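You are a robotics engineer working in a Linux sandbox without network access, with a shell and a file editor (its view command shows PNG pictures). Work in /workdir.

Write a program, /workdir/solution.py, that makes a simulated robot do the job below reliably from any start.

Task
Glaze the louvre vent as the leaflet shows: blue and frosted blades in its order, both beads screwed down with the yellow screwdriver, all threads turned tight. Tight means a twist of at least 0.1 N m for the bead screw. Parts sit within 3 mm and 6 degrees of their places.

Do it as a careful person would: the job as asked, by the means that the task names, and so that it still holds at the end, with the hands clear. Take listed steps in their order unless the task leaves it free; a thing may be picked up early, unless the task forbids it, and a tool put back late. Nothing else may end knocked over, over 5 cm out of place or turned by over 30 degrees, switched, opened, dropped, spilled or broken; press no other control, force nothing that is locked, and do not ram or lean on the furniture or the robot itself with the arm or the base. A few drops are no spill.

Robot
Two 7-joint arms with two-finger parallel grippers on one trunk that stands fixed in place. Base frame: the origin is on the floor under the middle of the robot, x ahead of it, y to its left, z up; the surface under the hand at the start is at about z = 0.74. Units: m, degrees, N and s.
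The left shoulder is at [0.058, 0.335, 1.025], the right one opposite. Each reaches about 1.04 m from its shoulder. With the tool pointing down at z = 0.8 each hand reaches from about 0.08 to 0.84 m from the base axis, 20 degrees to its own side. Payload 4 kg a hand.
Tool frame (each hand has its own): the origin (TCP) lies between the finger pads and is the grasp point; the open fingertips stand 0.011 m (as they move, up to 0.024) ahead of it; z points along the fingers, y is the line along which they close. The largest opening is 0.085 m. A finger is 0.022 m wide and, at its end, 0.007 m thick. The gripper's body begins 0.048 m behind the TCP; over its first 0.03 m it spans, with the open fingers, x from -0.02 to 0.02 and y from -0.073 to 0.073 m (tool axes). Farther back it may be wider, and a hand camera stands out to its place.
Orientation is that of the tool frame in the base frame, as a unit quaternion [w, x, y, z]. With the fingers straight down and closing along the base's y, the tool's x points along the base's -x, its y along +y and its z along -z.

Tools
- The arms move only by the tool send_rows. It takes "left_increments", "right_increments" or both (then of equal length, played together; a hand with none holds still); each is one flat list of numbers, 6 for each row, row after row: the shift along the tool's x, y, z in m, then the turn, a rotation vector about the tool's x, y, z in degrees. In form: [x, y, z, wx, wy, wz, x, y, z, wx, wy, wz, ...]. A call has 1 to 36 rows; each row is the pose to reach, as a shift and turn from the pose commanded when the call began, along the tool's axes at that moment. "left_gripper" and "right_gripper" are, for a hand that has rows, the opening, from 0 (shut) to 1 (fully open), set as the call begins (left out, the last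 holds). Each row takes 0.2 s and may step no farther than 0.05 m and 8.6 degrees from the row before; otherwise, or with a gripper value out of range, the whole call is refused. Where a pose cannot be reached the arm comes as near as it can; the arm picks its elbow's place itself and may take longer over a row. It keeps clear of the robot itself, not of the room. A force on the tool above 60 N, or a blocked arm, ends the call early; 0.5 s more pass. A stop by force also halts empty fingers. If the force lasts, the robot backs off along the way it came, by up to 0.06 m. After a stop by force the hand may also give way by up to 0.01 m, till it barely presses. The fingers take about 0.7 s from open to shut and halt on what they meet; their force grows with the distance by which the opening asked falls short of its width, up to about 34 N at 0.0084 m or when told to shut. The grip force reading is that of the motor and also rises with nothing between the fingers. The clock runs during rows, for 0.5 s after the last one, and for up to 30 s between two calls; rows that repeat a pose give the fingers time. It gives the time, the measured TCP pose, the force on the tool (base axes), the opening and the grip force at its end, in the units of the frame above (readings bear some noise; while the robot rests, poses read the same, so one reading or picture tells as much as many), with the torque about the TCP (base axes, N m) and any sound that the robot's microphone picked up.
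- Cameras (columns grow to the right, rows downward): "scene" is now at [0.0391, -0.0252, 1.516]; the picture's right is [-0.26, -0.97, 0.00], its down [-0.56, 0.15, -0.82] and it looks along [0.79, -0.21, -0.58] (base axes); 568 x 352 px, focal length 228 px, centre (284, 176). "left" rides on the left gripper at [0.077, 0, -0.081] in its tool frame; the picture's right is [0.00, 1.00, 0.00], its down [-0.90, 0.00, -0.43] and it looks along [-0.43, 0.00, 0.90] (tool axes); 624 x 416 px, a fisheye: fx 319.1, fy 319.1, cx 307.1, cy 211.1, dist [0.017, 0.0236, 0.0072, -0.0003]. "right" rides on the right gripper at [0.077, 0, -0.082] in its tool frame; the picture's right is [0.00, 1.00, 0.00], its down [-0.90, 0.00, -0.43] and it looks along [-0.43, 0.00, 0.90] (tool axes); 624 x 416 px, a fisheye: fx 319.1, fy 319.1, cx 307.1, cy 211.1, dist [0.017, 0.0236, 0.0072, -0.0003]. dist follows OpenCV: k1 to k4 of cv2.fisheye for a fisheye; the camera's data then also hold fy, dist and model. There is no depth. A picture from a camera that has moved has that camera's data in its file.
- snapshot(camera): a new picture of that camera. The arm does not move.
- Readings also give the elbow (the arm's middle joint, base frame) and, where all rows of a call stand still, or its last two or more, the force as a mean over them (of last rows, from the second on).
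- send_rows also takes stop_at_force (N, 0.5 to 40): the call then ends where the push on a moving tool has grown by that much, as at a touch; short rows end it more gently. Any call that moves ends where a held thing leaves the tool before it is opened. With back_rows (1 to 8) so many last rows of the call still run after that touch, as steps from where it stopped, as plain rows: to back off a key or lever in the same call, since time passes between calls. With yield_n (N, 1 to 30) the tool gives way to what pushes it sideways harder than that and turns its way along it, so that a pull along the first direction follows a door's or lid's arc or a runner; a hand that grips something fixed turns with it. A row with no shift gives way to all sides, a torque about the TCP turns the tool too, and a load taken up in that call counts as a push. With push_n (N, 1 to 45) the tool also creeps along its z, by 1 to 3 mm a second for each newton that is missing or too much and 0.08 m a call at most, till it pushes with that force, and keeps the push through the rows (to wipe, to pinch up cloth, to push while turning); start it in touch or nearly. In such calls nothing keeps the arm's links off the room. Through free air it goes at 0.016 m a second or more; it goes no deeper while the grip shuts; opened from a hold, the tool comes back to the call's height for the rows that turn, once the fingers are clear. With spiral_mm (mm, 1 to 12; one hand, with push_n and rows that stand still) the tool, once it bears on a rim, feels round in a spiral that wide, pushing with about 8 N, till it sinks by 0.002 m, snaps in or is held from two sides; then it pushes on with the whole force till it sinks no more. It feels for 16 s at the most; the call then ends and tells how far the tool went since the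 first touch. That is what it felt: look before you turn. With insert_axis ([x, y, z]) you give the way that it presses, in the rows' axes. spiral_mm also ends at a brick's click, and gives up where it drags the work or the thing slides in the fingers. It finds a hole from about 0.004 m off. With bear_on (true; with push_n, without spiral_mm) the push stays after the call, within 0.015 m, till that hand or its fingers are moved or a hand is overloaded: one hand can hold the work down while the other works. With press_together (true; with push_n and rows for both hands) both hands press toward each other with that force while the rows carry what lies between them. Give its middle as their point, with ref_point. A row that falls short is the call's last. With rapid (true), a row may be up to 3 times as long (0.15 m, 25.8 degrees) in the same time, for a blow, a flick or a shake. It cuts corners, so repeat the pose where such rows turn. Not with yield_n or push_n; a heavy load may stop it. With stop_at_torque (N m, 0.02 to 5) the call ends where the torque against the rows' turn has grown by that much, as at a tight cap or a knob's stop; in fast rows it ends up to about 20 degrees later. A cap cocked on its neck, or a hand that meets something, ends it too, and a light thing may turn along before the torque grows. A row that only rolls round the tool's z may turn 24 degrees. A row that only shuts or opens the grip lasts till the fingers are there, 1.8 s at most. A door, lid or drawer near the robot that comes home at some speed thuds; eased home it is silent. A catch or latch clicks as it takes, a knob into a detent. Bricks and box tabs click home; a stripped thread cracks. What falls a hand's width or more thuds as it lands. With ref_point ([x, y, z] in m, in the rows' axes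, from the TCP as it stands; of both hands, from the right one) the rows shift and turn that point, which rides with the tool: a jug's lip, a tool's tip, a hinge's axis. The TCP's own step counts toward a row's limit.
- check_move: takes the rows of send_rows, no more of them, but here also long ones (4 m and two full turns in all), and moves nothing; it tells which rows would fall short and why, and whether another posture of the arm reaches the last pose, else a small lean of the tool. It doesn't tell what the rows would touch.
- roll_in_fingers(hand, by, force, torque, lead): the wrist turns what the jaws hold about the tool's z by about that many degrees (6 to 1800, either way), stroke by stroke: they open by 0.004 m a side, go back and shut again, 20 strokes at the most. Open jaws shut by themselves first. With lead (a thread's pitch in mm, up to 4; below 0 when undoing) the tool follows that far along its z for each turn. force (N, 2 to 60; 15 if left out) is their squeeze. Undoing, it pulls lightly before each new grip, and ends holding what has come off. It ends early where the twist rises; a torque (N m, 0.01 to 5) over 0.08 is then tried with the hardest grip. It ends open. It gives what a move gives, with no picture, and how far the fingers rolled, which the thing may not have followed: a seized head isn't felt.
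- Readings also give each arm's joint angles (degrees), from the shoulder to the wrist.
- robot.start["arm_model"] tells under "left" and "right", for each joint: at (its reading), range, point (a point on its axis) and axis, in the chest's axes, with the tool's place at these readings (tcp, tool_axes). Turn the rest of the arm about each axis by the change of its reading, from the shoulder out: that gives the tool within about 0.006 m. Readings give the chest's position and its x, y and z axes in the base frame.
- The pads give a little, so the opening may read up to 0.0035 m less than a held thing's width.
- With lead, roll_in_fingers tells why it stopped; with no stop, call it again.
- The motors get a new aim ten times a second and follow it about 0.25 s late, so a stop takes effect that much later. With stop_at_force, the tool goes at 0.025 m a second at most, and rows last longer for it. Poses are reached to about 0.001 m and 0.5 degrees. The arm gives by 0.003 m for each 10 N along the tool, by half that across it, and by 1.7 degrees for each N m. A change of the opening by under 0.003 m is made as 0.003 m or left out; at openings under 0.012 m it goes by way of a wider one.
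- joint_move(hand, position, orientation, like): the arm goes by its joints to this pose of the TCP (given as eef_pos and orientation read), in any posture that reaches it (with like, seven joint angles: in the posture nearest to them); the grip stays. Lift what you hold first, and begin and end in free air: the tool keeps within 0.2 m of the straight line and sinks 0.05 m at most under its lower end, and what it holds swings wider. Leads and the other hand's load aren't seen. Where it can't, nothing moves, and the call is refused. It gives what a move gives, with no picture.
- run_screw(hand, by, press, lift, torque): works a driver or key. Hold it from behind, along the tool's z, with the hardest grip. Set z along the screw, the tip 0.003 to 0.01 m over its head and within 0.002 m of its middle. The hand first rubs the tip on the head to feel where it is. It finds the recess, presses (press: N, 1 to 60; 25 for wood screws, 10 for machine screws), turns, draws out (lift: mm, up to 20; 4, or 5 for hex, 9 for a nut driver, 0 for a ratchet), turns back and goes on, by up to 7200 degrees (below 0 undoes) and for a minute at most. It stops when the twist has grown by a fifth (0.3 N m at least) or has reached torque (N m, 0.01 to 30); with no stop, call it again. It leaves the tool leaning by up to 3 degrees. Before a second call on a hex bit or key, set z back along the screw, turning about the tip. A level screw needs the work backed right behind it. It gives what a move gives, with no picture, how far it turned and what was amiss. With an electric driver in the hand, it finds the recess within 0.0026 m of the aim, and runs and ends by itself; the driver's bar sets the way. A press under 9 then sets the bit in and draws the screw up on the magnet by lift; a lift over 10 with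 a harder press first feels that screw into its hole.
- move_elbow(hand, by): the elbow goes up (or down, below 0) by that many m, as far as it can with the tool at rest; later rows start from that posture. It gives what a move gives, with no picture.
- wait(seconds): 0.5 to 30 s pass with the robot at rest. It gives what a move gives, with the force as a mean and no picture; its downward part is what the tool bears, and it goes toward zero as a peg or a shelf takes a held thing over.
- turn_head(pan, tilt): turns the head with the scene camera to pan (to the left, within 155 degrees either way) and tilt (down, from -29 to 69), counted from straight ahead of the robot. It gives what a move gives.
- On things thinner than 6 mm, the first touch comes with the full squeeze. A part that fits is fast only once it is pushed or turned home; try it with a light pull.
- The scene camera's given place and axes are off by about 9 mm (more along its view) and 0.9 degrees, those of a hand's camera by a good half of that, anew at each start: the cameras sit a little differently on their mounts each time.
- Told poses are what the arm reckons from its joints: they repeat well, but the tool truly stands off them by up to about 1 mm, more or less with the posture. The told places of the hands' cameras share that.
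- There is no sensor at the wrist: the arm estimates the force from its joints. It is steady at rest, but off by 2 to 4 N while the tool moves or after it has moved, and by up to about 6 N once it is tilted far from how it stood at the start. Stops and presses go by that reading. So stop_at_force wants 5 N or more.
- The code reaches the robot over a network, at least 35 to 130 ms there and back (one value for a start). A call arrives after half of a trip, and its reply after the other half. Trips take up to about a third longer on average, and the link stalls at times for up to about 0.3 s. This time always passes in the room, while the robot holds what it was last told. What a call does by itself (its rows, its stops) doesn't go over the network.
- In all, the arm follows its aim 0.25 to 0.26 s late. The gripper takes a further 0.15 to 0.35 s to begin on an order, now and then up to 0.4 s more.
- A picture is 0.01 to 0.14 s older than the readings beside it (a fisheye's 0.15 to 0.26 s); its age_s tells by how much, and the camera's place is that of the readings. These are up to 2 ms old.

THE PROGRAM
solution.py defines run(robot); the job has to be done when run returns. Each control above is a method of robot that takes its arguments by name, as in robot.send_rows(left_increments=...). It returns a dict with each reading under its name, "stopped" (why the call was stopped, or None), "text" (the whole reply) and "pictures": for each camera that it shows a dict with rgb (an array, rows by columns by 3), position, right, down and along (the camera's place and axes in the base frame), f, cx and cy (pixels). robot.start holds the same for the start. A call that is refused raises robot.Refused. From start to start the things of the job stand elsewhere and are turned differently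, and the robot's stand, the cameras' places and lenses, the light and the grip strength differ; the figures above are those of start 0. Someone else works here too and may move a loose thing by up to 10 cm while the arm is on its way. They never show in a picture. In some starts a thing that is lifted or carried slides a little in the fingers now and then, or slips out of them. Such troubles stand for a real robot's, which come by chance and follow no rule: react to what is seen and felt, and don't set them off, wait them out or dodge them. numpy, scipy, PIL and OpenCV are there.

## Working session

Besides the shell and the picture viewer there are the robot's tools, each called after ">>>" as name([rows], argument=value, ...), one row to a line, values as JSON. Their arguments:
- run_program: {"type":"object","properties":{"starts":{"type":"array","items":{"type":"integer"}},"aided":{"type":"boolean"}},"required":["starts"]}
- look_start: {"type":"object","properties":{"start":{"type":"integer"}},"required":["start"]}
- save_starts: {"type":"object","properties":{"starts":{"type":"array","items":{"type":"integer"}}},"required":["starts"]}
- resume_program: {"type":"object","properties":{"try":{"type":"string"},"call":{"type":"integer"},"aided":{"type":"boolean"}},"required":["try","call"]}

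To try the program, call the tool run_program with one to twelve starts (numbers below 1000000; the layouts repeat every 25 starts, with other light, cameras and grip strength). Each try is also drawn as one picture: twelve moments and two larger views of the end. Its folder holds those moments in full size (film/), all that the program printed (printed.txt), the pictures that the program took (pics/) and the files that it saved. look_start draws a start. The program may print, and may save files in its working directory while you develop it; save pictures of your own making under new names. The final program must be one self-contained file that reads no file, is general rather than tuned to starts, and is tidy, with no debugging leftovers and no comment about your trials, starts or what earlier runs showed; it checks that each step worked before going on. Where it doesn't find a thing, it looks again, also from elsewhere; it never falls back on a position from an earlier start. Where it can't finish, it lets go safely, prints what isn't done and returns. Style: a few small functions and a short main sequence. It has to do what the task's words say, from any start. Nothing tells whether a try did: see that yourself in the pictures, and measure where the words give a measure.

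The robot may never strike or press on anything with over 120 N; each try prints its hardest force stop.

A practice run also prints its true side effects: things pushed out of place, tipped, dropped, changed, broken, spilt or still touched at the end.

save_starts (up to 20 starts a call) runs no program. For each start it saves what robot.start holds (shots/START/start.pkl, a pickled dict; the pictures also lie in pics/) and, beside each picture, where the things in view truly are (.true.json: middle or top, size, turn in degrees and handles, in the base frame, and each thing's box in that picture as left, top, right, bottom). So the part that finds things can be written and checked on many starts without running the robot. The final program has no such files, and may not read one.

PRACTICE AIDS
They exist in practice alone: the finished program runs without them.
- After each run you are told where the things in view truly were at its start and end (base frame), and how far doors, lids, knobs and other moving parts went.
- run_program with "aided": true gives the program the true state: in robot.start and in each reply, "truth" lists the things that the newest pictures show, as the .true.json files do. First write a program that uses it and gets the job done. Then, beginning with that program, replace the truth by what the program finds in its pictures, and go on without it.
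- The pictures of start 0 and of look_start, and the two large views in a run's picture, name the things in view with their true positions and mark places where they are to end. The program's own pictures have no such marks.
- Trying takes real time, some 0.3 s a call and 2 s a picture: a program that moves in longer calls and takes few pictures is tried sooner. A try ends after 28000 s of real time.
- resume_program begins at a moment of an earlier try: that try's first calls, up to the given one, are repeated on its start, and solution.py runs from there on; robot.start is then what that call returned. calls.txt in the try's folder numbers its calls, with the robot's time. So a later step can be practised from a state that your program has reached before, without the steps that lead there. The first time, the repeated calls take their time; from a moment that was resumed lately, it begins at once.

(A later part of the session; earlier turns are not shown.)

```bash
cd /workdir; grep -vE "STOP|rack|calib|twist|\] bead -|frame" runs/021_start16/notes.txt | cut -c1-170 | sed -n '12,62p'
```

```text
[124|64] holes 0.9997 [-0.0003  0.0002 -0.0002] -0.2204
[128|66] bead down 0 [ 0.0005 -0.0002  0.002 ] [-0.27  0.3   0.34] [-14.2  70.1 -71.5  69.6  46.8  62.   45.1]
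[131|70] bead seat -1 0.9954 [ 0.0004 -0.0002  0.0018] -0.028
[137|74] driver 0.6498 [-0.047 -0.36  -0.049] 0.0
[145|82] screw [-0.1647 -0.426  -0.056 ] [0.4, 0.68] [-0.1659 -0.4287 -0.061 ] [0. 0. 1.]
[149|84] screw near 0.8127 [-0.1664 -0.4277 -0.061 ] -90.0 0.0054 [  26.6   49.9   24.9   95.3   25.6   47.2 -118.3]
[158|91] aim right 0.9966 [ 0.0814 -0.0018  0.01  ] 0.71 [ 0.0003 -0.0012 -0.    ] [ 25.2  51.8  -9.   71.7  44.7  26.6 -53.8]
[162|94] aim left 0.9423 [0.0822 0.     0.0087] 0.665 [0.083  0.     0.0178] [  1.4  61.    6.8  78.7 -99.8  65.2  55.5]
[165|96] screw down [ 0.0004 -0.0001 -0.0001] 0.0108
[167|98] screw down [-0.     -0.0013  0.0001] 0.0108
[170|100] screw down [-0.0001  0.002  -0.0079] 0.0108
[173|104] screw in [-0.0006  0.0068  0.    ]
[179|108] driver 0.6252 [-0.047 -0.36  -0.049] 0.0
[187|116] screw [-0.1963 -0.394  -0.056 ] [0.42, 0.65] [-0.1981 -0.3942 -0.061 ] [0. 0. 1.]
[190|118] screw near 0.7837 [-0.1976 -0.395  -0.061 ] 0.0 0.0027 [ 15.5  40.5  40.7 140.8  44.1 -45.9 -37. ]
[200|125] aim right 0.999 [-0.0825 -0.001   0.01  ] 0.783 [-0.001  -0.0007  0.    ] [ 56.3  38.9  23.8 103.3  34.    8.6 -64.2]
[204|128] aim left 0.9189 [-0.0821  0.      0.0092] 0.6652 [-0.0832 -0.      0.017 ] [   3.4   50.5    9.4  114.5 -109.2   73.1   81. ]
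[207|130] screw down [-0.0005 -0.0012 -0.0088] 0.0105
[210|134] screw in [0.0004 0.007  0.    ]
[218|138] driver 0.6467 [-0.047 -0.36  -0.049] 0.0
[228|141] driver near 0.464 [-0.045 -0.36  -0.049] 0.0 [-24.3  61.1 -56.6  60.6  48.   79.5 156.6]
[236|146] REFUSED joint_move it found no way there; nothing moved
[246|150] EXTRA [('right hand out of reach, approached as far as the arm can', 'row 1')]
[252|153] see 46 0.5718 [0.2 5.8] [-0.   4.2] [-169.    0.   23.   82.    0.   18.    0.    0.    0.]
[253|155] see 46 0.6992 [1.4 7.2] [-0.4 -0.2] [-167.5    1.3   19.5   82.     0.1   17.6    0.     0.     0. ]
[256|158] see 46 0.5756 [-0.4  5.6] [-0.2  0.6] [-167.1    0.9   20.4   82.     0.1   17.5    0.     0.     0. ]
[260|160] see -46 0.6637 [-0.4  7.4] [-0.8 -1. ] [-167.     1.1   20.2   82.     0.1   17.5    0.     0.     0. ]
[264|162] see 46 0.5205 [-0.2  6.4] [0.2 1. ] [-167.1    0.4   19.9   81.2    0.    17.5    0.1    0.1   -0.2]
[271|169] see -46 0.6297 [-0.4  7.6] [ 0.8 -1. ] [-166.9    0.3   19.8   81.2   -0.1   17.5    0.1    0.2   -0.3]
[275|171] see 46 0.5802 [-0.4  7. ] [2.  0.4] [-167.1    0.2   18.8   81.1   -0.2   17.5    0.     0.2   -0.4]
[282|178] see -46 0.6029 [-0.8  6.8] [1.2 1. ] [-166.8   -1.4   18.4   81.3   -0.1   17.5    0.     0.2   -0.3]
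[286|180] see 46 0.5822 [-0.8  6.4] [2.4 0.8] [-166.6   -0.5   17.6   81.4   -0.1   17.5    0.     0.1   -0.3]
[294|187] see -46 0.6321 [-1.   6.4] [1. 1.] [-166.1   -2.5   16.9   81.5   -0.    17.4    0.     0.1   -0.2]
[297|189] see 46 0.5223 [-1.   6.2] [1.2 1.4] [-165.9   -1.7   16.3   81.6    0.    17.4    0.     0.1   -0.2]
[304|196] see -46 0.6345 [-1.   6.4] [1.4 0.6] [-165.3   -2.7   15.7   81.5    0.    17.3    0.     0.1   -0.2]
[308|198] see 46 0.5481 [-1.   6.2] [0.4 0.2] [-165.2   -1.9   14.6   81.6    0.    17.3    0.     0.1   -0.2]
[316|205] see -46 0.6691 [-0.8  6. ] [1.6 0.4] [-165.    -2.3   14.5   81.6    0.    17.3    0.     0.1   -0.2]
[319|207] see 46 0.5454 [-1.   5.8] [ 0.6 -0.4] [-164.9   -1.5   13.2   81.6    0.    17.3    0.     0.1   -0.2]
[326|214] see -46 0.6556 [-1.  6.] [2.2 0.4] [-165.    -2.    13.2   81.7    0.1   17.3    0.     0.1   -0.2]
[330|216] see 46 0.5902 [-1.   5.6] [ 0.8 -0.4] [-164.9   -1.    11.4   81.7    0.1   17.3    0.     0.1   -0.2]
[338|223] see -46 0.7044 [-0.8  5.8] [0. 1.] [-164.9   -1.6   11.3   81.8    0.1   17.3    0.     0.1   -0.1]
[341|225] see 46 0.5538 [-0.8  5.4] [-2.2 -1. ] [-164.7   -1.2   11.5   81.9    0.1   17.3   -0.     0.1   -0.1]
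[349|232] see -46 0.6818 [-1.   5.8] [1. 0.] [-165.2    0.7   12.3   81.8    0.1   17.3   -0.     0.1   -0.1]
[352|234] see 46 0.5186 [-1.   5.6] [1.4 0.6] [-165.3    1.    11.4   81.8    0.1   17.3   -0.     0.1   -0.1]
[360|241] see -46 0.6187 [-1.   5.4] [1.  0.2] [-165.    -0.1   10.9   81.8    0.1   17.3   -0.     0.1   -0.1]
[364|243] see 46 0.5128 [-1.   5.4] [0.8 0. ] [-164.9    0.3   10.1   81.9    0.1   17.3   -0.     0.    -0.1]
[371|250] see -46 0.6869 [-0.8  5.4] [1.2 0. ] [-164.8   -0.3    9.9   81.9    0.1   17.2   -0.     0.    -0.1]
[374|252] see 46 0.5689 [-1.   5.2] [1.8 0.6] [-164.8    0.1    8.9   81.9    0.1   17.3   -0.     0.    -0.1]
[382|259] see -46 0.6979 [-0.8  5.6] [-0.4  0.6] [-164.4   -1.4    8.3   82.     0.1   17.2   -0.     0.    -0.1]
[385|261] see 46 0.5898 [-1.   5.2] [-1. -1.] [-164.2   -1.3    8.8   82.     0.2   17.2   -0.     0.    -0.1]
[392|268] see -46 0.6758 [-0.8  5.2] [-0.2  0.2] [-164.7   -0.4    9.2   82.     0.1   17.2   -0.     0.    -0. ]
```

```bash
cd /workdir; grep -nE "TROUBLE|tight|driver" runs/021_start16/notes.txt runs/021_start1/notes.txt | cut -c10-170; grep twist runs/021_start16/notes.txt | head -24 | cut -c1-90
```

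```text
start16/notes.txt:23:[137|74] driver 0.6498 [-0.047 -0.36  -0.049] 0.0
start16/notes.txt:34:[179|108] driver 0.6252 [-0.047 -0.36  -0.049] 0.0
start16/notes.txt:42:[218|138] driver 0.6467 [-0.047 -0.36  -0.049] 0.0
start16/notes.txt:43:[228|141] driver near 0.464 [-0.045 -0.36  -0.049] 0.0 [-24.3  61.1 -56.6  60.6  48.   79.5 156.6]
start16/notes.txt:241:[608|447] TROUBLE tightening a screw does not come tight
start16/notes.txt:245:[641|460] driver 0.6211 [-0.057 -0.363 -0.049] 0.0
start16/notes.txt:246:[654|463] driver near 0.4313 [-0.0545 -0.3625 -0.049 ] 1.0 [-25.4  59.5 -55.5  63.6  46.5  77.9 156.3]
start16/notes.txt:247:[654|463] TROUBLE tightening the screwdriver is no longer where it was
start16/notes.txt:248:[671|469] driver 0.6324 [-0.056 -0.363 -0.049] 0.0
start16/notes.txt:249:[684|472] driver near 0.4542 [-0.0545 -0.3625 -0.049 ] 1.5 [-25.7  59.6 -56.   63.9  47.   77.8 156.1]
start16/notes.txt:285:[768|535] tight 0.0034 [ 18.9  52.3 -10.8  96.7  -6.2 -56.5  12.2] [   4.    61.1   11.6   79.2 -102.7   68.    55.1]
start16/notes.txt:430:[1034|758] TROUBLE tightening the screwdriver's tip cannot be made out
start16/notes.txt:433:[1068|770] driver 0.6199 [-0.056 -0.36  -0.049] 0.0
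start16/notes.txt:434:[1081|773] driver near 0.4657 [-0.054 -0.359 -0.049] 1.5 [-25.4  59.3 -55.4  64.   46.4  77.4 156.2]
start16/notes.txt:474:[1171|840] tight 0.0038 [  40.8   58.7  -28.5   90.6  -65.7 -100.5   40.1] [   6.    50.8   13.3  114.4 -109.9   75.6   80.1]
start16/notes.txt:477:[1202|854] driver 0.6303 [-0.052 -0.356 -0.049] 0.0
start16/notes.txt:478:[1202|854] driver back [0.0021 0.0029 0.    ] -1.5
start1/notes.txt:23:[134|74] driver 0.7183 [-0.045 -0.356 -0.049] 0.0
start1/notes.txt:34:[196|122] driver 0.6839 [-0.044 -0.357 -0.049] 0.0
start1/notes.txt:42:[258|156] driver 0.6627 [-0.045 -0.357 -0.049] 0.0
start1/notes.txt:43:[271|159] driver near 0.4925 [-0.0425 -0.3595 -0.049 ] 0.5 [-15.   56.4 -41.8  60.7  35.1  74.6 157.2]
start1/notes.txt:175:[530|399] TROUBLE tightening a screw does not come tight
start1/notes.txt:178:[561|411] driver 0.7129 [-0.05  -0.353 -0.049] 0.0
start1/notes.txt:179:[574|414] driver near 0.5103 [-0.048 -0.355 -0.049] 0.0 [-15.2  55.5 -41.7  62.8  35.   73.2 156.5]
start1/notes.txt:266:[760|582] tight 0.0062 [  7.   62.5 -14.9  84.   38.9 -62.   -9.2] [ -2.1  61.4   9.7  77.7 -97.5  70.   54.1]
start1/notes.txt:384:[986|805] TROUBLE tightening a screw does not come tight
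start1/notes.txt:388:[1021|817] driver 0.5838 [-0.125 -0.353 -0.049] 0.0
start1/notes.txt:389:[1034|820] driver near 0.3915 [-0.118  -0.3555 -0.049 ] 0.5 [-20.5  47.3 -43.4  81.9  34.   64.6 150.9]
start1/notes.txt:390:[1034|820] TROUBLE tightening the screwdriver is no longer where it was
start1/notes.txt:391:[1052|826] driver 0.6117 [-0.126 -0.352 -0.049] 0.0
start1/notes.txt:392:[1065|829] driver near 0.3526 [-0.1185 -0.355  -0.049 ] 0.5 [-20.6  47.4 -43.6  81.9  34.2  64.5 150.7]
start1/notes.txt:393:[1065|829] TROUBLE tightening the screwdriver is no longer where it was
start1/notes.txt:399:    persist(left, right, "tightening", drive_screws, [FAR, NEAR])
start1/notes.txt:403:<run_path>.Trouble: tightening
[266|164]   twist 0.154 -0.05 0.2686 [ 2.8  0.5 -0.7] 0.0336
[268|165]   twist 0.0608 -0.19 0.1897 [ 2.3 -0.5 -1.7] 0.0336
[269|166]   twist 0.0126 -0.36 0.315 [ 1.6 -1.6 -1.8] 0.0336
[270|167]   twist 0.149 0.05 0.0816 [ 0.5 -1.9 -1.9] 0.0336
[277|173]   twist 0.1625 0.03 0.1615 [ 2.1  0.9 -2.1] 0.0336
[279|174]   twist -0.0068 -0.42 0.3508 [ 2.   0.3 -2.1] 0.0336
[280|175]   twist 0.0102 -0.32 0.2387 [ 1.6 -0.5 -2.3] 0.0336
[281|176]   twist 0.1158 -0.12 0.2577 [ 0.3 -1.2 -2.3] 0.0336
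[289|182]   twist 0.1457 -0.05 0.2405 [ 2.1  1.3 -1.9] 0.0336
[290|183]   twist 0.065 -0.13 0.1021 [ 1.3  0.3 -2.1] 0.0333
[291|184]   twist 0.0877 -0.07 0.0772 [ 0.3 -0.1 -2.3] 0.0336
[292|185]   twist 0.0277 -0.39 0.4172 [ 0.3 -0.4 -2.4] 0.0336
[300|191]   twist 0.1352 -0.07 0.2387 [ 2.   1.2 -1.6] 0.0333
[301|192]   twist 0.1912 0.02 0.2761 [ 1.6  1.1 -1.8] 0.0333
[302|193]   twist 0.0216 -0.25 0.1583 [ 1.1  0.4 -1.7] 0.0333
[303|194]   twist -0.0571 -0.42 0.18 [ 1.1 -0.5 -1.8] 0.0333
[311|200]   twist 0.1501 0.05 0.0854 [ 1.8  1.5 -1.6] 0.0333
[312|201]   twist 0.1225 -0.21 0.4336 [ 1.8  1.1 -1.5] 0.0333
[313|202]   twist -0.029 -0.4 0.2414 [ 1.6  0.3 -1.7] 0.0333
[314|203]   twist 0.0232 -0.25 0.1638 [ 1.2 -0.6 -1.7] 0.0333
[322|209]   twist 0.1667 0.04 0.1588 [ 1.7  1.4 -1.9] 0.0327
[323|210]   twist 0.0694 -0.12 0.1 [ 1.3  0.9 -1.9] 0.0327
[324|211]   twist 0.0595 -0.32 0.4062 [ 1.6  0.2 -2.1] 0.0327
[325|212]   twist -0.0041 -0.41 0.3431 [ 1.5 -0.4 -2.2] 0.0327
```

```bash
cd /workdir; ls; cat b.sh; wc -l src/*.py; cat src/a_base.py
```

```text
__pycache__
b.sh
build.sh
dev
pics
runs
shots
solution.py
src
start0
tab.py
#!/bin/bash
./build.sh "${1:-None}" a_base.py b_see.py c_blades.py d_beads.py e_screws.py f_driver.py ${2:-g_main.py}
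  242 src/a_base.py
  242 src/b_see.py
  103 src/c_blades.py
   95 src/d_beads.py
   47 src/dev_wrap.py
  165 src/e_screws.py
  160 src/f_driver.py
   46 src/g_main.py
   21 src/t_main.py
   42 src/t_noblades.py
   13 src/t_survey.py
 1176 total
"""Glazes the louvre vent: six blades in the leaflet's order, two beads and two screws.

Poses are 4 x 4 matrices, in m and degrees. The job's own axes sit at the middle of the louvre
frame, on top of its stiles: x away from the robot, y to its left, z up.
"""
import itertools

import cv2
import numpy as np
from numpy.linalg import inv, norm
from scipy.optimize import least_squares
from scipy.spatial.transform import Rotation

X, Y, Z = np.eye(3)
DOWN = np.diag([1.0, -1.0, -1.0, 1.0])  # fingers down, camera on the far side
OPEN = 0.085
FINGER_CORNER = np.array([-0.011, 0, 0.0245])  # from the TCP, with the jaws nearly shut
TABLE_HEIGHT = 0.74

# The kit, in the job's axes.
BOARD_TOP, TABLE_TOP = -0.064, -0.079
STILE = 0.082  # x of each stile's middle line, with its screw hole and pins
FAR, NEAR = 1, -1  # the sides of the frame
BEAD_TOP = 0.010
SCREW_LENGTH = 0.018


class Trouble(Exception):
    """A step that could not be done."""


# ---------------------------------------------------------------- poses

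def shift(x=0.0, y=0.0, z=0.0):
    pose = np.eye(4)
    pose[:3, 3] = x, y, z
    return pose


def spin(rotvec):
    pose = np.eye(4)
    pose[:3, :3] = Rotation.from_rotvec(rotvec, degrees=True).as_matrix()
    return pose


def turn(axis, degrees):
    return spin(axis * degrees)


def place(pose):
    return pose[:3, 3]


def rotvec(pose):
    return Rotation.from_matrix(pose[:3, :3]).as_rotvec(degrees=True)


def bearing(way):
    return np.degrees(np.arctan2(way[1], way[0]))


def carry(pose, points):
    return np.asarray(points, float) @ pose[:3, :3].T + place(pose)


def raised(pose, height):
    return shift(z=height) @ pose


def slanted(pitch):
    """Fingers down, then tipped forward by pitch."""
    return turn(Y, -pitch) @ DOWN


def gaze(distance, yaw=0.0, roll=0.0, lean=0.0, dip=8.0):
    """The tool pose from which its camera sees the origin, dip degrees above the picture's middle."""
    camera = turn(Z, yaw) @ turn(X, roll) @ slanted(lean) @ shift(z=-distance) @ turn(Y, -dip)
    return camera @ turn(Y, 25.5) @ shift(-0.077, 0, 0.082)


def between(start, goal, step, swing):
    """Evenly spaced poses after start, up to goal."""
    way, twist = place(goal) - place(start), rotvec(inv(start) @ goal)
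    count = int(max(norm(way) / step, norm(twist) / swing)) + 1
    return [shift(*way * k / count) @ start @ spin(twist * k / count) for k in range(1, count + 1)]


# ---------------------------------------------------------------- arms

class Arm:
    """One arm with its camera. It counts poses from origin, which becomes the job's axes."""

    def __init__(self, robot, side):
        self.robot, self.side = robot, side
        self.sign = 1 if side == "left" else -1
        self.origin = np.eye(4)
        self.mount = np.eye(4)  # the camera's true pose in the axes of its told one
        model = robot.start["arm_model"][side]
        joints = np.array(model["point"])
        self.shoulder = joints[1] + robot.start["chest position"]
        self.links = norm(np.diff([*joints[1::2], model["tcp"]], axis=0), axis=1)
        self.read(robot.start)
        self.aim, self.opening, self.source = self.pose, OPEN, None
        self.rest = shift(-0.08, 0.3 * self.sign, 0.16) @ slanted(18)

    def read(self, reply):
        get = lambda name: np.array(reply[f"{self.side}_{name}"])
        w, *xyz = get("orientation")
        self.pose = inv(self.origin) @ shift(*get("eef_pos")) @ spin(Rotation.from_quat([*xyz, w]).as_rotvec(True))
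        self.gap, self.torque, self.joints = float(get("finger_gap")), get("torque"), get("joint angles")
        return reply

    def rebase(self, frame):
        self.origin, self.shoulder = self.origin @ frame, carry(inv(frame), self.shoulder)
        self.pose, self.aim = inv(frame) @ self.pose, inv(frame) @ self.aim

    def send(self, poses, grip=None, **options):
        """Plays the poses on from the last aim. Returns why the call was stopped, if it was."""
        if grip is not None:
            self.opening, options[f"{self.side}_gripper"] = grip, grip / OPEN
        for first in range(0, len(poses), 36):
            steps = [inv(self.aim) @ pose for pose in poses[first:first + 36]]
            options[f"{self.side}_increments"] = [float(v) for s in steps for v in (*place(s), *rotvec(s))]
            stopped = self.read(self.robot.send_rows(**options))["stopped"]
            self.aim = self.pose if stopped else self.aim @ steps[-1]
            if stopped:
                return stopped

    def glide(self, *goals, step=0.045, grip=None, rest=0, **options):
        poses = [self.aim]
        for goal in goals:
            poses += between(poses[-1], goal, step, 8.4)
        return self.send(poses[1:] + poses[-1:] * rest, grip, **options)

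    def go(self, *goals, **options):
        """Moves through free air, and makes sure of arriving."""
        for _ in range(3):
            self.aim = self.pose
            stopped = self.glide(*goals, **options)
            if stopped:
                raise Trouble(stopped)
            miss, goals = inv(self.pose) @ goals[-1], goals[-1:]
            if norm(place(miss)) < 0.005 and norm(rotvec(miss)) < 2.5:
                return
            note("MISS", self.side, place(miss), rotvec(miss), self.joints)
        raise Trouble(f"the {self.side} hand cannot reach its place")

    def grip(self, width):
        self.send([self.aim], width)

    @property
    def holding(self):
        return self.opening == 0 and self.gap > 0.002

    def expect(self, thing, width, slack=0.0025):
        """Makes sure that the shut jaws hold something of that width."""
        if abs(self.gap - width) > slack:
            note("GAP", self.gap)
            raise Trouble(f"the {self.side} hand does not hold the {thing}")

    def take(self, thing, width):
        self.source = self.aim
        self.grip(0)
        self.expect(thing, width)

    def lift(self, height):
        self.go(raised(self.pose, height), step=0.025)

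    def look(self):
        picture = self.robot.snapshot(camera=self.side)["pictures"][self.side]
        return View(picture, self.origin, self.mount)

    def look_from(self, *goals, **options):
        self.go(*goals, rest=1, **options)
        return self.look()

    def reach(self, pose):
        """From the shoulder to the wrist, with the tool at pose."""
        return carry(pose, [0, 0, -self.links[2]]) - self.shoulder

    def posture(self, pose, swivel):
        """Joint angles for a pose, with the elbow swung outward from the top by swivel."""
        upper, fore, _ = self.links
        wrist = self.origin[:3, :3] @ self.reach(pose)
        along = wrist / norm(wrist)
        up = Z - along * along[2]
        up = carry(turn(along, -self.sign * swivel), up / norm(up))
        ahead = (upper ** 2 - fore ** 2 + wrist @ wrist) / (2 * norm(wrist))
        elbow = ahead * along + np.sqrt(max(upper ** 2 - ahead ** 2, 1e-4)) * up
        first, second = elbow / norm(elbow), (wrist - elbow) / norm(wrist - elbow)
        hinge = np.cross(first, second) / norm(np.cross(first, second))
        axes = [np.column_stack([np.cross(hinge, link), hinge, link]) for link in (first, second)]
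        euler = lambda matrix: Rotation.from_matrix(matrix).as_euler("ZYZ", degrees=True)
        angles = np.r_[euler(axes[0]), np.degrees(np.arccos(first @ second)),
                       euler(axes[1].T @ (self.origin @ pose)[:3, :3] * [-1, -1, 1])]
        if abs(angles[4]) > 100:
            angles[4:] = angles[4] + 180, -angles[5], angles[6] + 180
        return (angles * [-self.sign, 1, self.sign, 1, self.sign, 1, self.sign] + 180) % 360 - 180

    def settle(self, pose):
        """Takes up a plain posture, whatever twist the arm was in. Both elbows lean right, away from the
        wall, unless the last joint would then be near its stop."""
        postures = [self.posture(pose, -self.sign * swivel) for swivel in (30, 15, 45, 0, 60, -15, -30)]
        like = min(postures, key=lambda angles: max(abs(angles[6]), 160))
        goal = self.origin @ pose
        x, y, z, w = Rotation.from_matrix(goal[:3, :3]).as_quat().tolist()
        try:
            self.read(self.robot.joint_move(hand=self.side, position=place(goal).tolist(), orientation=[w, x, y, z],
                                            like=like.tolist()))
        except self.robot.Refused:
            self.go(pose)
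        self.aim = self.pose

    def lift_elbow(self):
        self.read(self.robot.move_elbow(hand=self.side, by=0.3))
        self.aim = self.pose

    def standoff(self, pose):
        """High over pose and within easy reach, where the hand is free to swing round."""
        out = self.reach(pose) * [1, 1, 0]
        return shift(*Z * (0.25 - pose[2, 3]) - out * max(0, 1 - 0.5 / norm(out))) @ pose

    def rise(self):
        self.aim = self.pose
        self.glide(raised(self.pose, max(0.03, 0.11 - self.pose[2, 3])), self.standoff(self.pose), step=0.03)

    def park(self):
        self.go(self.rest)
        self.settle(self.rest)

    def withdraw(self):
        """Rises clear of the work from any pose, puts back what it holds and goes to its rest."""
        self.rise()
        if self.holding and self.source is not None:
            self.settle(self.standoff(self.source))
            self.glide(raised(self.source, 0.11), raised(self.source, 0.02))
            self.glide(raised(self.source, -0.006), step=0.004, stop_at_force=6)
            self.grip(self.gap + 0.016)
            self.rise()
        self.settle(self.rest)
```

```bash
cd /workdir; cat src/f_driver.py src/g_main.py src/dev_wrap.py
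```

```text
# ---------------------------------------------------------------- screwdriver
# Its axes: in the thick of the handle, x toward the tip.

DRIVER_LENGTH, HANDLE_WIDTH = 0.169, 0.0335
YELLOW_PARTS = [carry(turn(Y, 90), np.vstack(rings)) for rings in (
    (cylinder(0.016, -0.018, -0.026), cylinder(0.009, -0.034, -0.034)), (cylinder(0.012, 0.044, 0.067),))]
POINT = np.vstack([cylinder(0.0006, 0, 0), cylinder(0.0025, 0.0036, 0.012)])
DRIVER_GRIP = shift(z=0.011) @ turn(Z, 180) @ DOWN
HOLD = place(inv(DRIVER_GRIP))  # where the jaws meet the handle's axis, from the TCP
STROKE, PRESS, TIGHT = 46.5, 0.006, 0.3


def yellow(image, grain):
    shade = yellowness(image)
    return np.nan_to_num(np.clip((shade - np.nanmedian(shade) - 0.1) / 0.4, 0, 1))


def find_driver(right):
    for x, y in ((-0.03, -0.36), (-0.1, -0.27), (-0.03, -0.48)):
        middle = shift(x, y, BOARD_TOP + 0.015)
        view = right.look_from(middle @ gaze(0.3, lean=10), grip=OPEN)
        driver, score = locate([view], middle, YELLOW_PARTS, [turn(Z, yaw) for yaw in range(-60, 61, 4)], 0.14,
                               yellow, grain=0.001, rim=0.004)
        note("driver", score, place(driver), bearing(driver[:, 0]))
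        if score > 0.45:
            return driver
    raise Trouble("the screwdriver is nowhere in sight")


def pick_driver(right):
    """Takes the handle from above and stands the driver up. Returns where it lay."""
    driver = find_driver(right)
    right.settle(right.standoff(driver @ DRIVER_GRIP))
    view = right.look_from(raised(driver @ DRIVER_GRIP, 0.09), grip=0.06)
    driver, score = locate([view], driver, YELLOW_PARTS, [turn(Z, yaw) for yaw in np.arange(-4, 4.1, 0.5)], 0.012,
                           yellow, grain=0.0005, rim=0.003)
    note("driver near", score, place(driver), bearing(driver[:, 0]), right.joints)
    if score < 0.45:
        raise Trouble("the screwdriver is no longer where it was")
    right.go(raised(driver @ DRIVER_GRIP, 0.035))
    right.glide(driver @ DRIVER_GRIP, step=0.012)
    right.take("screwdriver", HANDLE_WIDTH)
    right.lift(0.08)
    right.go(right.standoff(right.pose))
    right.settle(shift(-0.02, -0.25, 0.27) @ turn(Z, 10) @ slanted(90))
    return driver


class Bit:
    """The driver's tip over one screw. The handle creeps in the jaws, so a Kalman filter keeps track of the
    tip in the hand, of the screw's head, and of the extra offset that the arm has at the end of a stroke."""

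    def __init__(self, right, side, tip):
        self.right, head = right, place(screw_seat(side))
        self.heading = bearing(head - right.shoulder)
        self.state = np.r_[tip, head, 0, 0, 0]
        self.doubt = np.diag(np.square([4, 8, 8, 2, 1.5, 2, 1, 1, 1]) * 1e-6)

    @property
    def tip(self):
        return self.state[:3]

    def pose(self, angle, height, press=0.0):
        """The tool's pose with the driver upright and its tip at that height over the head. A press also
        allows for how the arm gives under it."""
        shaft = carry(slanted(90), self.tip - HOLD)
        tool = turn(Z, self.heading + angle) @ spin(np.degrees(np.cross(shaft / norm(shaft), -Z))) @ slanted(90)
        give = carry(turn(Z, self.heading), carry(turn(Z, angle), X) * 0.17 + X * 0.13) + Z
        point = self.state[3:6] - self.state[6:] * (STROKE - angle) / (2 * STROKE) + height * Z - press * give
        return shift(*point) @ tool @ shift(*-self.tip)

    def play(self, poses):
        stopped = self.right.send(poses)
        if stopped:
            raise Trouble(stopped)

    def swing(self, start, end, height, press=0.0, rest=0):
        angles = np.linspace(start, end, int(abs(end - start) / 8) + 2)[1:]
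        self.play([self.pose(angle, height, press) for angle in [*angles, *[end] * rest]])

    def observe(self, view, plane, angle, reach=0.005):
        """Takes in how the tip stands to the head in a picture. Returns the height of the head."""
        self.right.expect("screwdriver", HANDLE_WIDTH, 0.005)
        head, tool, eye = find_head(view, plane), self.right.pose, place(inv(plane) @ view.pose)
        ways = np.array([plane[:3, 0], Z - plane[:3, 2] * eye[1] / eye[2]])
        rows = np.hstack([ways @ tool[:3, :3], -ways, ways * (STROKE - angle) / (2 * STROKE)])
        guess = plane @ shift(*head[:2] + rows @ self.state + ways @ place(tool))
        tip, score = locate([view], guess, [POINT], [UPRIGHT], reach, lambda image, _: -image[..., 0], grain=0.0002)
        note("see", int(angle), score, np.round(head[:2] * 1000, 1), np.round(place(inv(guess) @ tip)[:2] * 1000, 1), np.round(self.state * 1000, 1))
        if score < 0.15:
            raise Trouble("the screwdriver's tip cannot be made out")
        gain = self.doubt @ rows.T @ inv(rows @ self.doubt @ rows.T + np.diag([0.0004, 0.001]) ** 2)
        self.state += gain @ place(inv(guess) @ tip)[:2]
        self.doubt -= gain @ rows @ self.doubt
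        return head[1]

    def twist(self):
        """The mean of what the arm feels (it reads low while turning) and of what its lag tells."""
        lag = rotvec(self.right.pose @ inv(self.right.aim))[2]
        note("  twist", (self.right.torque[2] + 0.2 + lag / 1.7) / 2, self.right.torque[2], lag, np.round((carry(self.right.pose, self.tip) - self.state[3:6]) * 1000, 1), self.right.gap)
        return (self.right.torque[2] + 0.2 + lag / 1.7) / 2

    def stroke(self):
        """Sets the tip into the head, turns and draws it out. Returns the last angle and whether the screw is tight."""
        self.play([self.pose(STROKE, 0.002), self.pose(STROKE, -0.003), self.pose(STROKE, -0.003, PRESS)])
        angle, twist, tight = STROKE, 0.0, False
        while not tight and (angle > -STROKE or twist > TIGHT):
            start, angle = angle, angle - 7.5 if twist > TIGHT else max(angle - STROKE / 2, -STROKE)
            self.swing(start, angle, -0.003, PRESS)
            before, twist = twist, self.twist()
            tight = twist > 2 * TIGHT or min(before, twist) > TIGHT
        angle += 4 * tight
        self.play([self.pose(angle, -0.003)] * (1 + 2 * tight) + [self.pose(angle, 0.004)] * 2)
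        self.doubt += np.diag(np.square([0.7, 1.5, 1.5, 0.15, 0.15, 0.25, 0.1, 0.1, 0.1]) * 1e-6)
        return angle, tight


def drive_screw(left, right, side, tip):
    """Turns one screw tight, while the left camera watches. Returns where the tip now is in the hand."""
    bit = Bit(right, side, tip)
    right.go(bit.pose(0, 0.05))
    right.lift_elbow()
    right.go(bit.pose(STROKE, 0.016))
    for yaw in (0, 22):
        bit.observe(*watch(left, side, yaw), STROKE, reach=0.012)
    right.go(bit.pose(STROKE, 0.006))
    bit.observe(*watch(left, side), STROKE)
    bit.swing(STROKE, -STROKE, 0.005, rest=1)
    angle, tight = -STROKE, False
    for _ in range(32):
        height = bit.observe(*side_view(left, side), angle)
        if tight and height < 0.0062:
            break
        bit.swing(angle, STROKE, 0.004, rest=1)
        bit.observe(*side_view(left, side), STROKE)
        angle, tight = bit.stroke()
    else:
        raise Trouble("a screw does not come tight")
    note("tight", height, right.joints, left.joints)
    left.park()
    right.go(bit.pose(0, 0.05))
    return bit.tip


def drive_screws(left, right, loose):
    """Takes up the driver, tightens the screws on the listed sides, striking each off, and puts it back."""
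    home, tip = pick_driver(right), np.array([-DRIVER_LENGTH, 0, 0.023])
    while loose:
        tip = drive_screw(left, right, loose[0], tip)
        loose.pop(0)
        lean = spin(np.degrees(np.cross(-X, (tip - HOLD) / norm(tip - HOLD))))
        right.source = home @ shift(DRIVER_LENGTH) @ turn(Z, 180) @ DOWN @ inv(shift(*tip) @ lean)
    right.go(shift(y=-0.15) @ right.pose)
    right.withdraw()
    back = find_driver(right)
    note("driver back", place(inv(home) @ back), bearing((inv(home) @ back)[:, 0]))
    if norm(place(inv(home) @ back)) > 0.03:
        raise Trouble("the screwdriver does not lie in its place")


# ---------------------------------------------------------------- the job

def survey(left, right):
    """Finds the frame, checks both hand cameras against it and returns the leaflet's order."""
    frame = find_frame(right, inv(right.origin) @ shift(0.72, 0, TABLE_HEIGHT - TABLE_TOP))
    right.rebase(frame)
    left.rebase(inv(left.origin) @ right.origin)
    left.park()
    calibrate(right)
    order = read_leaflet(right)
    right.park()
    calibrate(left)
    left.park()
    return order


def persist(left, right, name, step, *details):
    """Does one step; after any trouble it clears the hands away and starts the step afresh."""
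    for _ in range(4):
        try:
            return step(left, right, *details)
        except Trouble as trouble:
            print(f"{name}: {trouble}")
            note("TROUBLE", name, trouble)
            left.withdraw()
            right.withdraw()
    raise Trouble(name)


def run(robot):
    left, right = Arm(robot, "left"), Arm(robot, "right")
    left.settle(shift(0.56, 0.2, 1.04) @ slanted(30))
    right.settle(shift(0.56, -0.22, 1.06) @ slanted(35))
    order = survey(left, right)
    for number, blue in enumerate(order):
        persist(left, right, f"blade {number + 1}", fit_blade, number, blue)
    left.park()
    right.park()
    for side, name in ((FAR, "far"), (NEAR, "near")):
        persist(left, right, f"{name} bead", fit_bead, side)
    for side, name in ((FAR, "far"), (NEAR, "near")):
        persist(left, right, f"{name} screw", fit_screw, side)
    persist(left, right, "tightening", drive_screws, [FAR, NEAR])
    right.park()




# ---- development wrapper
import pickle, os, glob, time as _time
np.set_printoptions(precision=4, suppress=True, linewidth=220)
_LOG = open('notes.txt', 'w')
_STATE = {'t': 0}
def note(*a):
    print(f"[{_STATE['t']:.0f}|{_STATE.get('n', 0)}]", *[round(float(x), 4) if isinstance(x, (float, np.floating)) else x for x in a], file=_LOG, flush=True)
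class Recorder:
    """Records replies; with REPLAY = (folder, calls) it first replays that many of an earlier try."""
    def __init__(s, robot):
        s._r, s.Refused, s.n, s.old, s.out = robot, robot.Refused, 0, [], open('record.pkl', 'wb')
        if REPLAY:
            f = open(f'/workdir/runs/{REPLAY[0]}/record.pkl', 'rb')
            s.old = [pickle.load(f) for _ in range(REPLAY[1] + 1)]
        s.start = s._keep('start', {}, s._unpack(s.old[0][2]) if s.old else robot.start)
    def _unpack(s, r):
        if isinstance(r, str): return r
        return {**r, 'pictures': {k: {**c, 'rgb': cv2.imdecode(c['rgb'], 1)} for k, c in (r.get('pictures') or {}).items()}}
    def _keep(s, name, kw, r):
        small = r if isinstance(r, str) else {**r, 'pictures': {k: {**c, 'rgb': cv2.imencode('.png', c['rgb'])[1]} for k, c in (r.get('pictures') or {}).items()}}
        pickle.dump((name, kw, small), s.out); s.out.flush()
        if isinstance(r, str):
            note('REFUSED', name, r[:200]); raise s.Refused(r)
        _STATE['t'] = r.get('time', _STATE['t']); _STATE['n'] = s.n
        odd = [(k, str(r[k])[:160]) for k in r if not any(w in k for w in ('_', 'joint', 'chest', 'head pan', 'time', 'text', 'pictures', 'taken', 'truth', 'stopped'))]
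        if odd: note('EXTRA', odd)
        if r.get('stopped'): note('STOP', r['stopped'][:110])
        return r
    def __getattr__(s, name):
        def call(**kw):
            s.n += 1
            if s.n < len(s.old):
                assert s.old[s.n][0] == name, (s.n, s.old[s.n][0], name)
                return s._keep(name, s.old[s.n][1], s._unpack(s.old[s.n][2]))
            try: r = getattr(s._r, name)(**kw)
            except s.Refused as e: r = str(e)
            return s._keep(name, kw, r)
        return call
_run = run
def run(robot):
    t = _time.time(); note('wall', _time.strftime('%H:%M:%S'))
    try: _run(Recorder(robot))
    except Exception as e:
        import traceback; note(traceback.format_exc()); print('EXC', repr(e)[:100])
    finally: note('end', 'wall', _time.strftime('%H:%M:%S'), 'cpu', _time.process_time())
```

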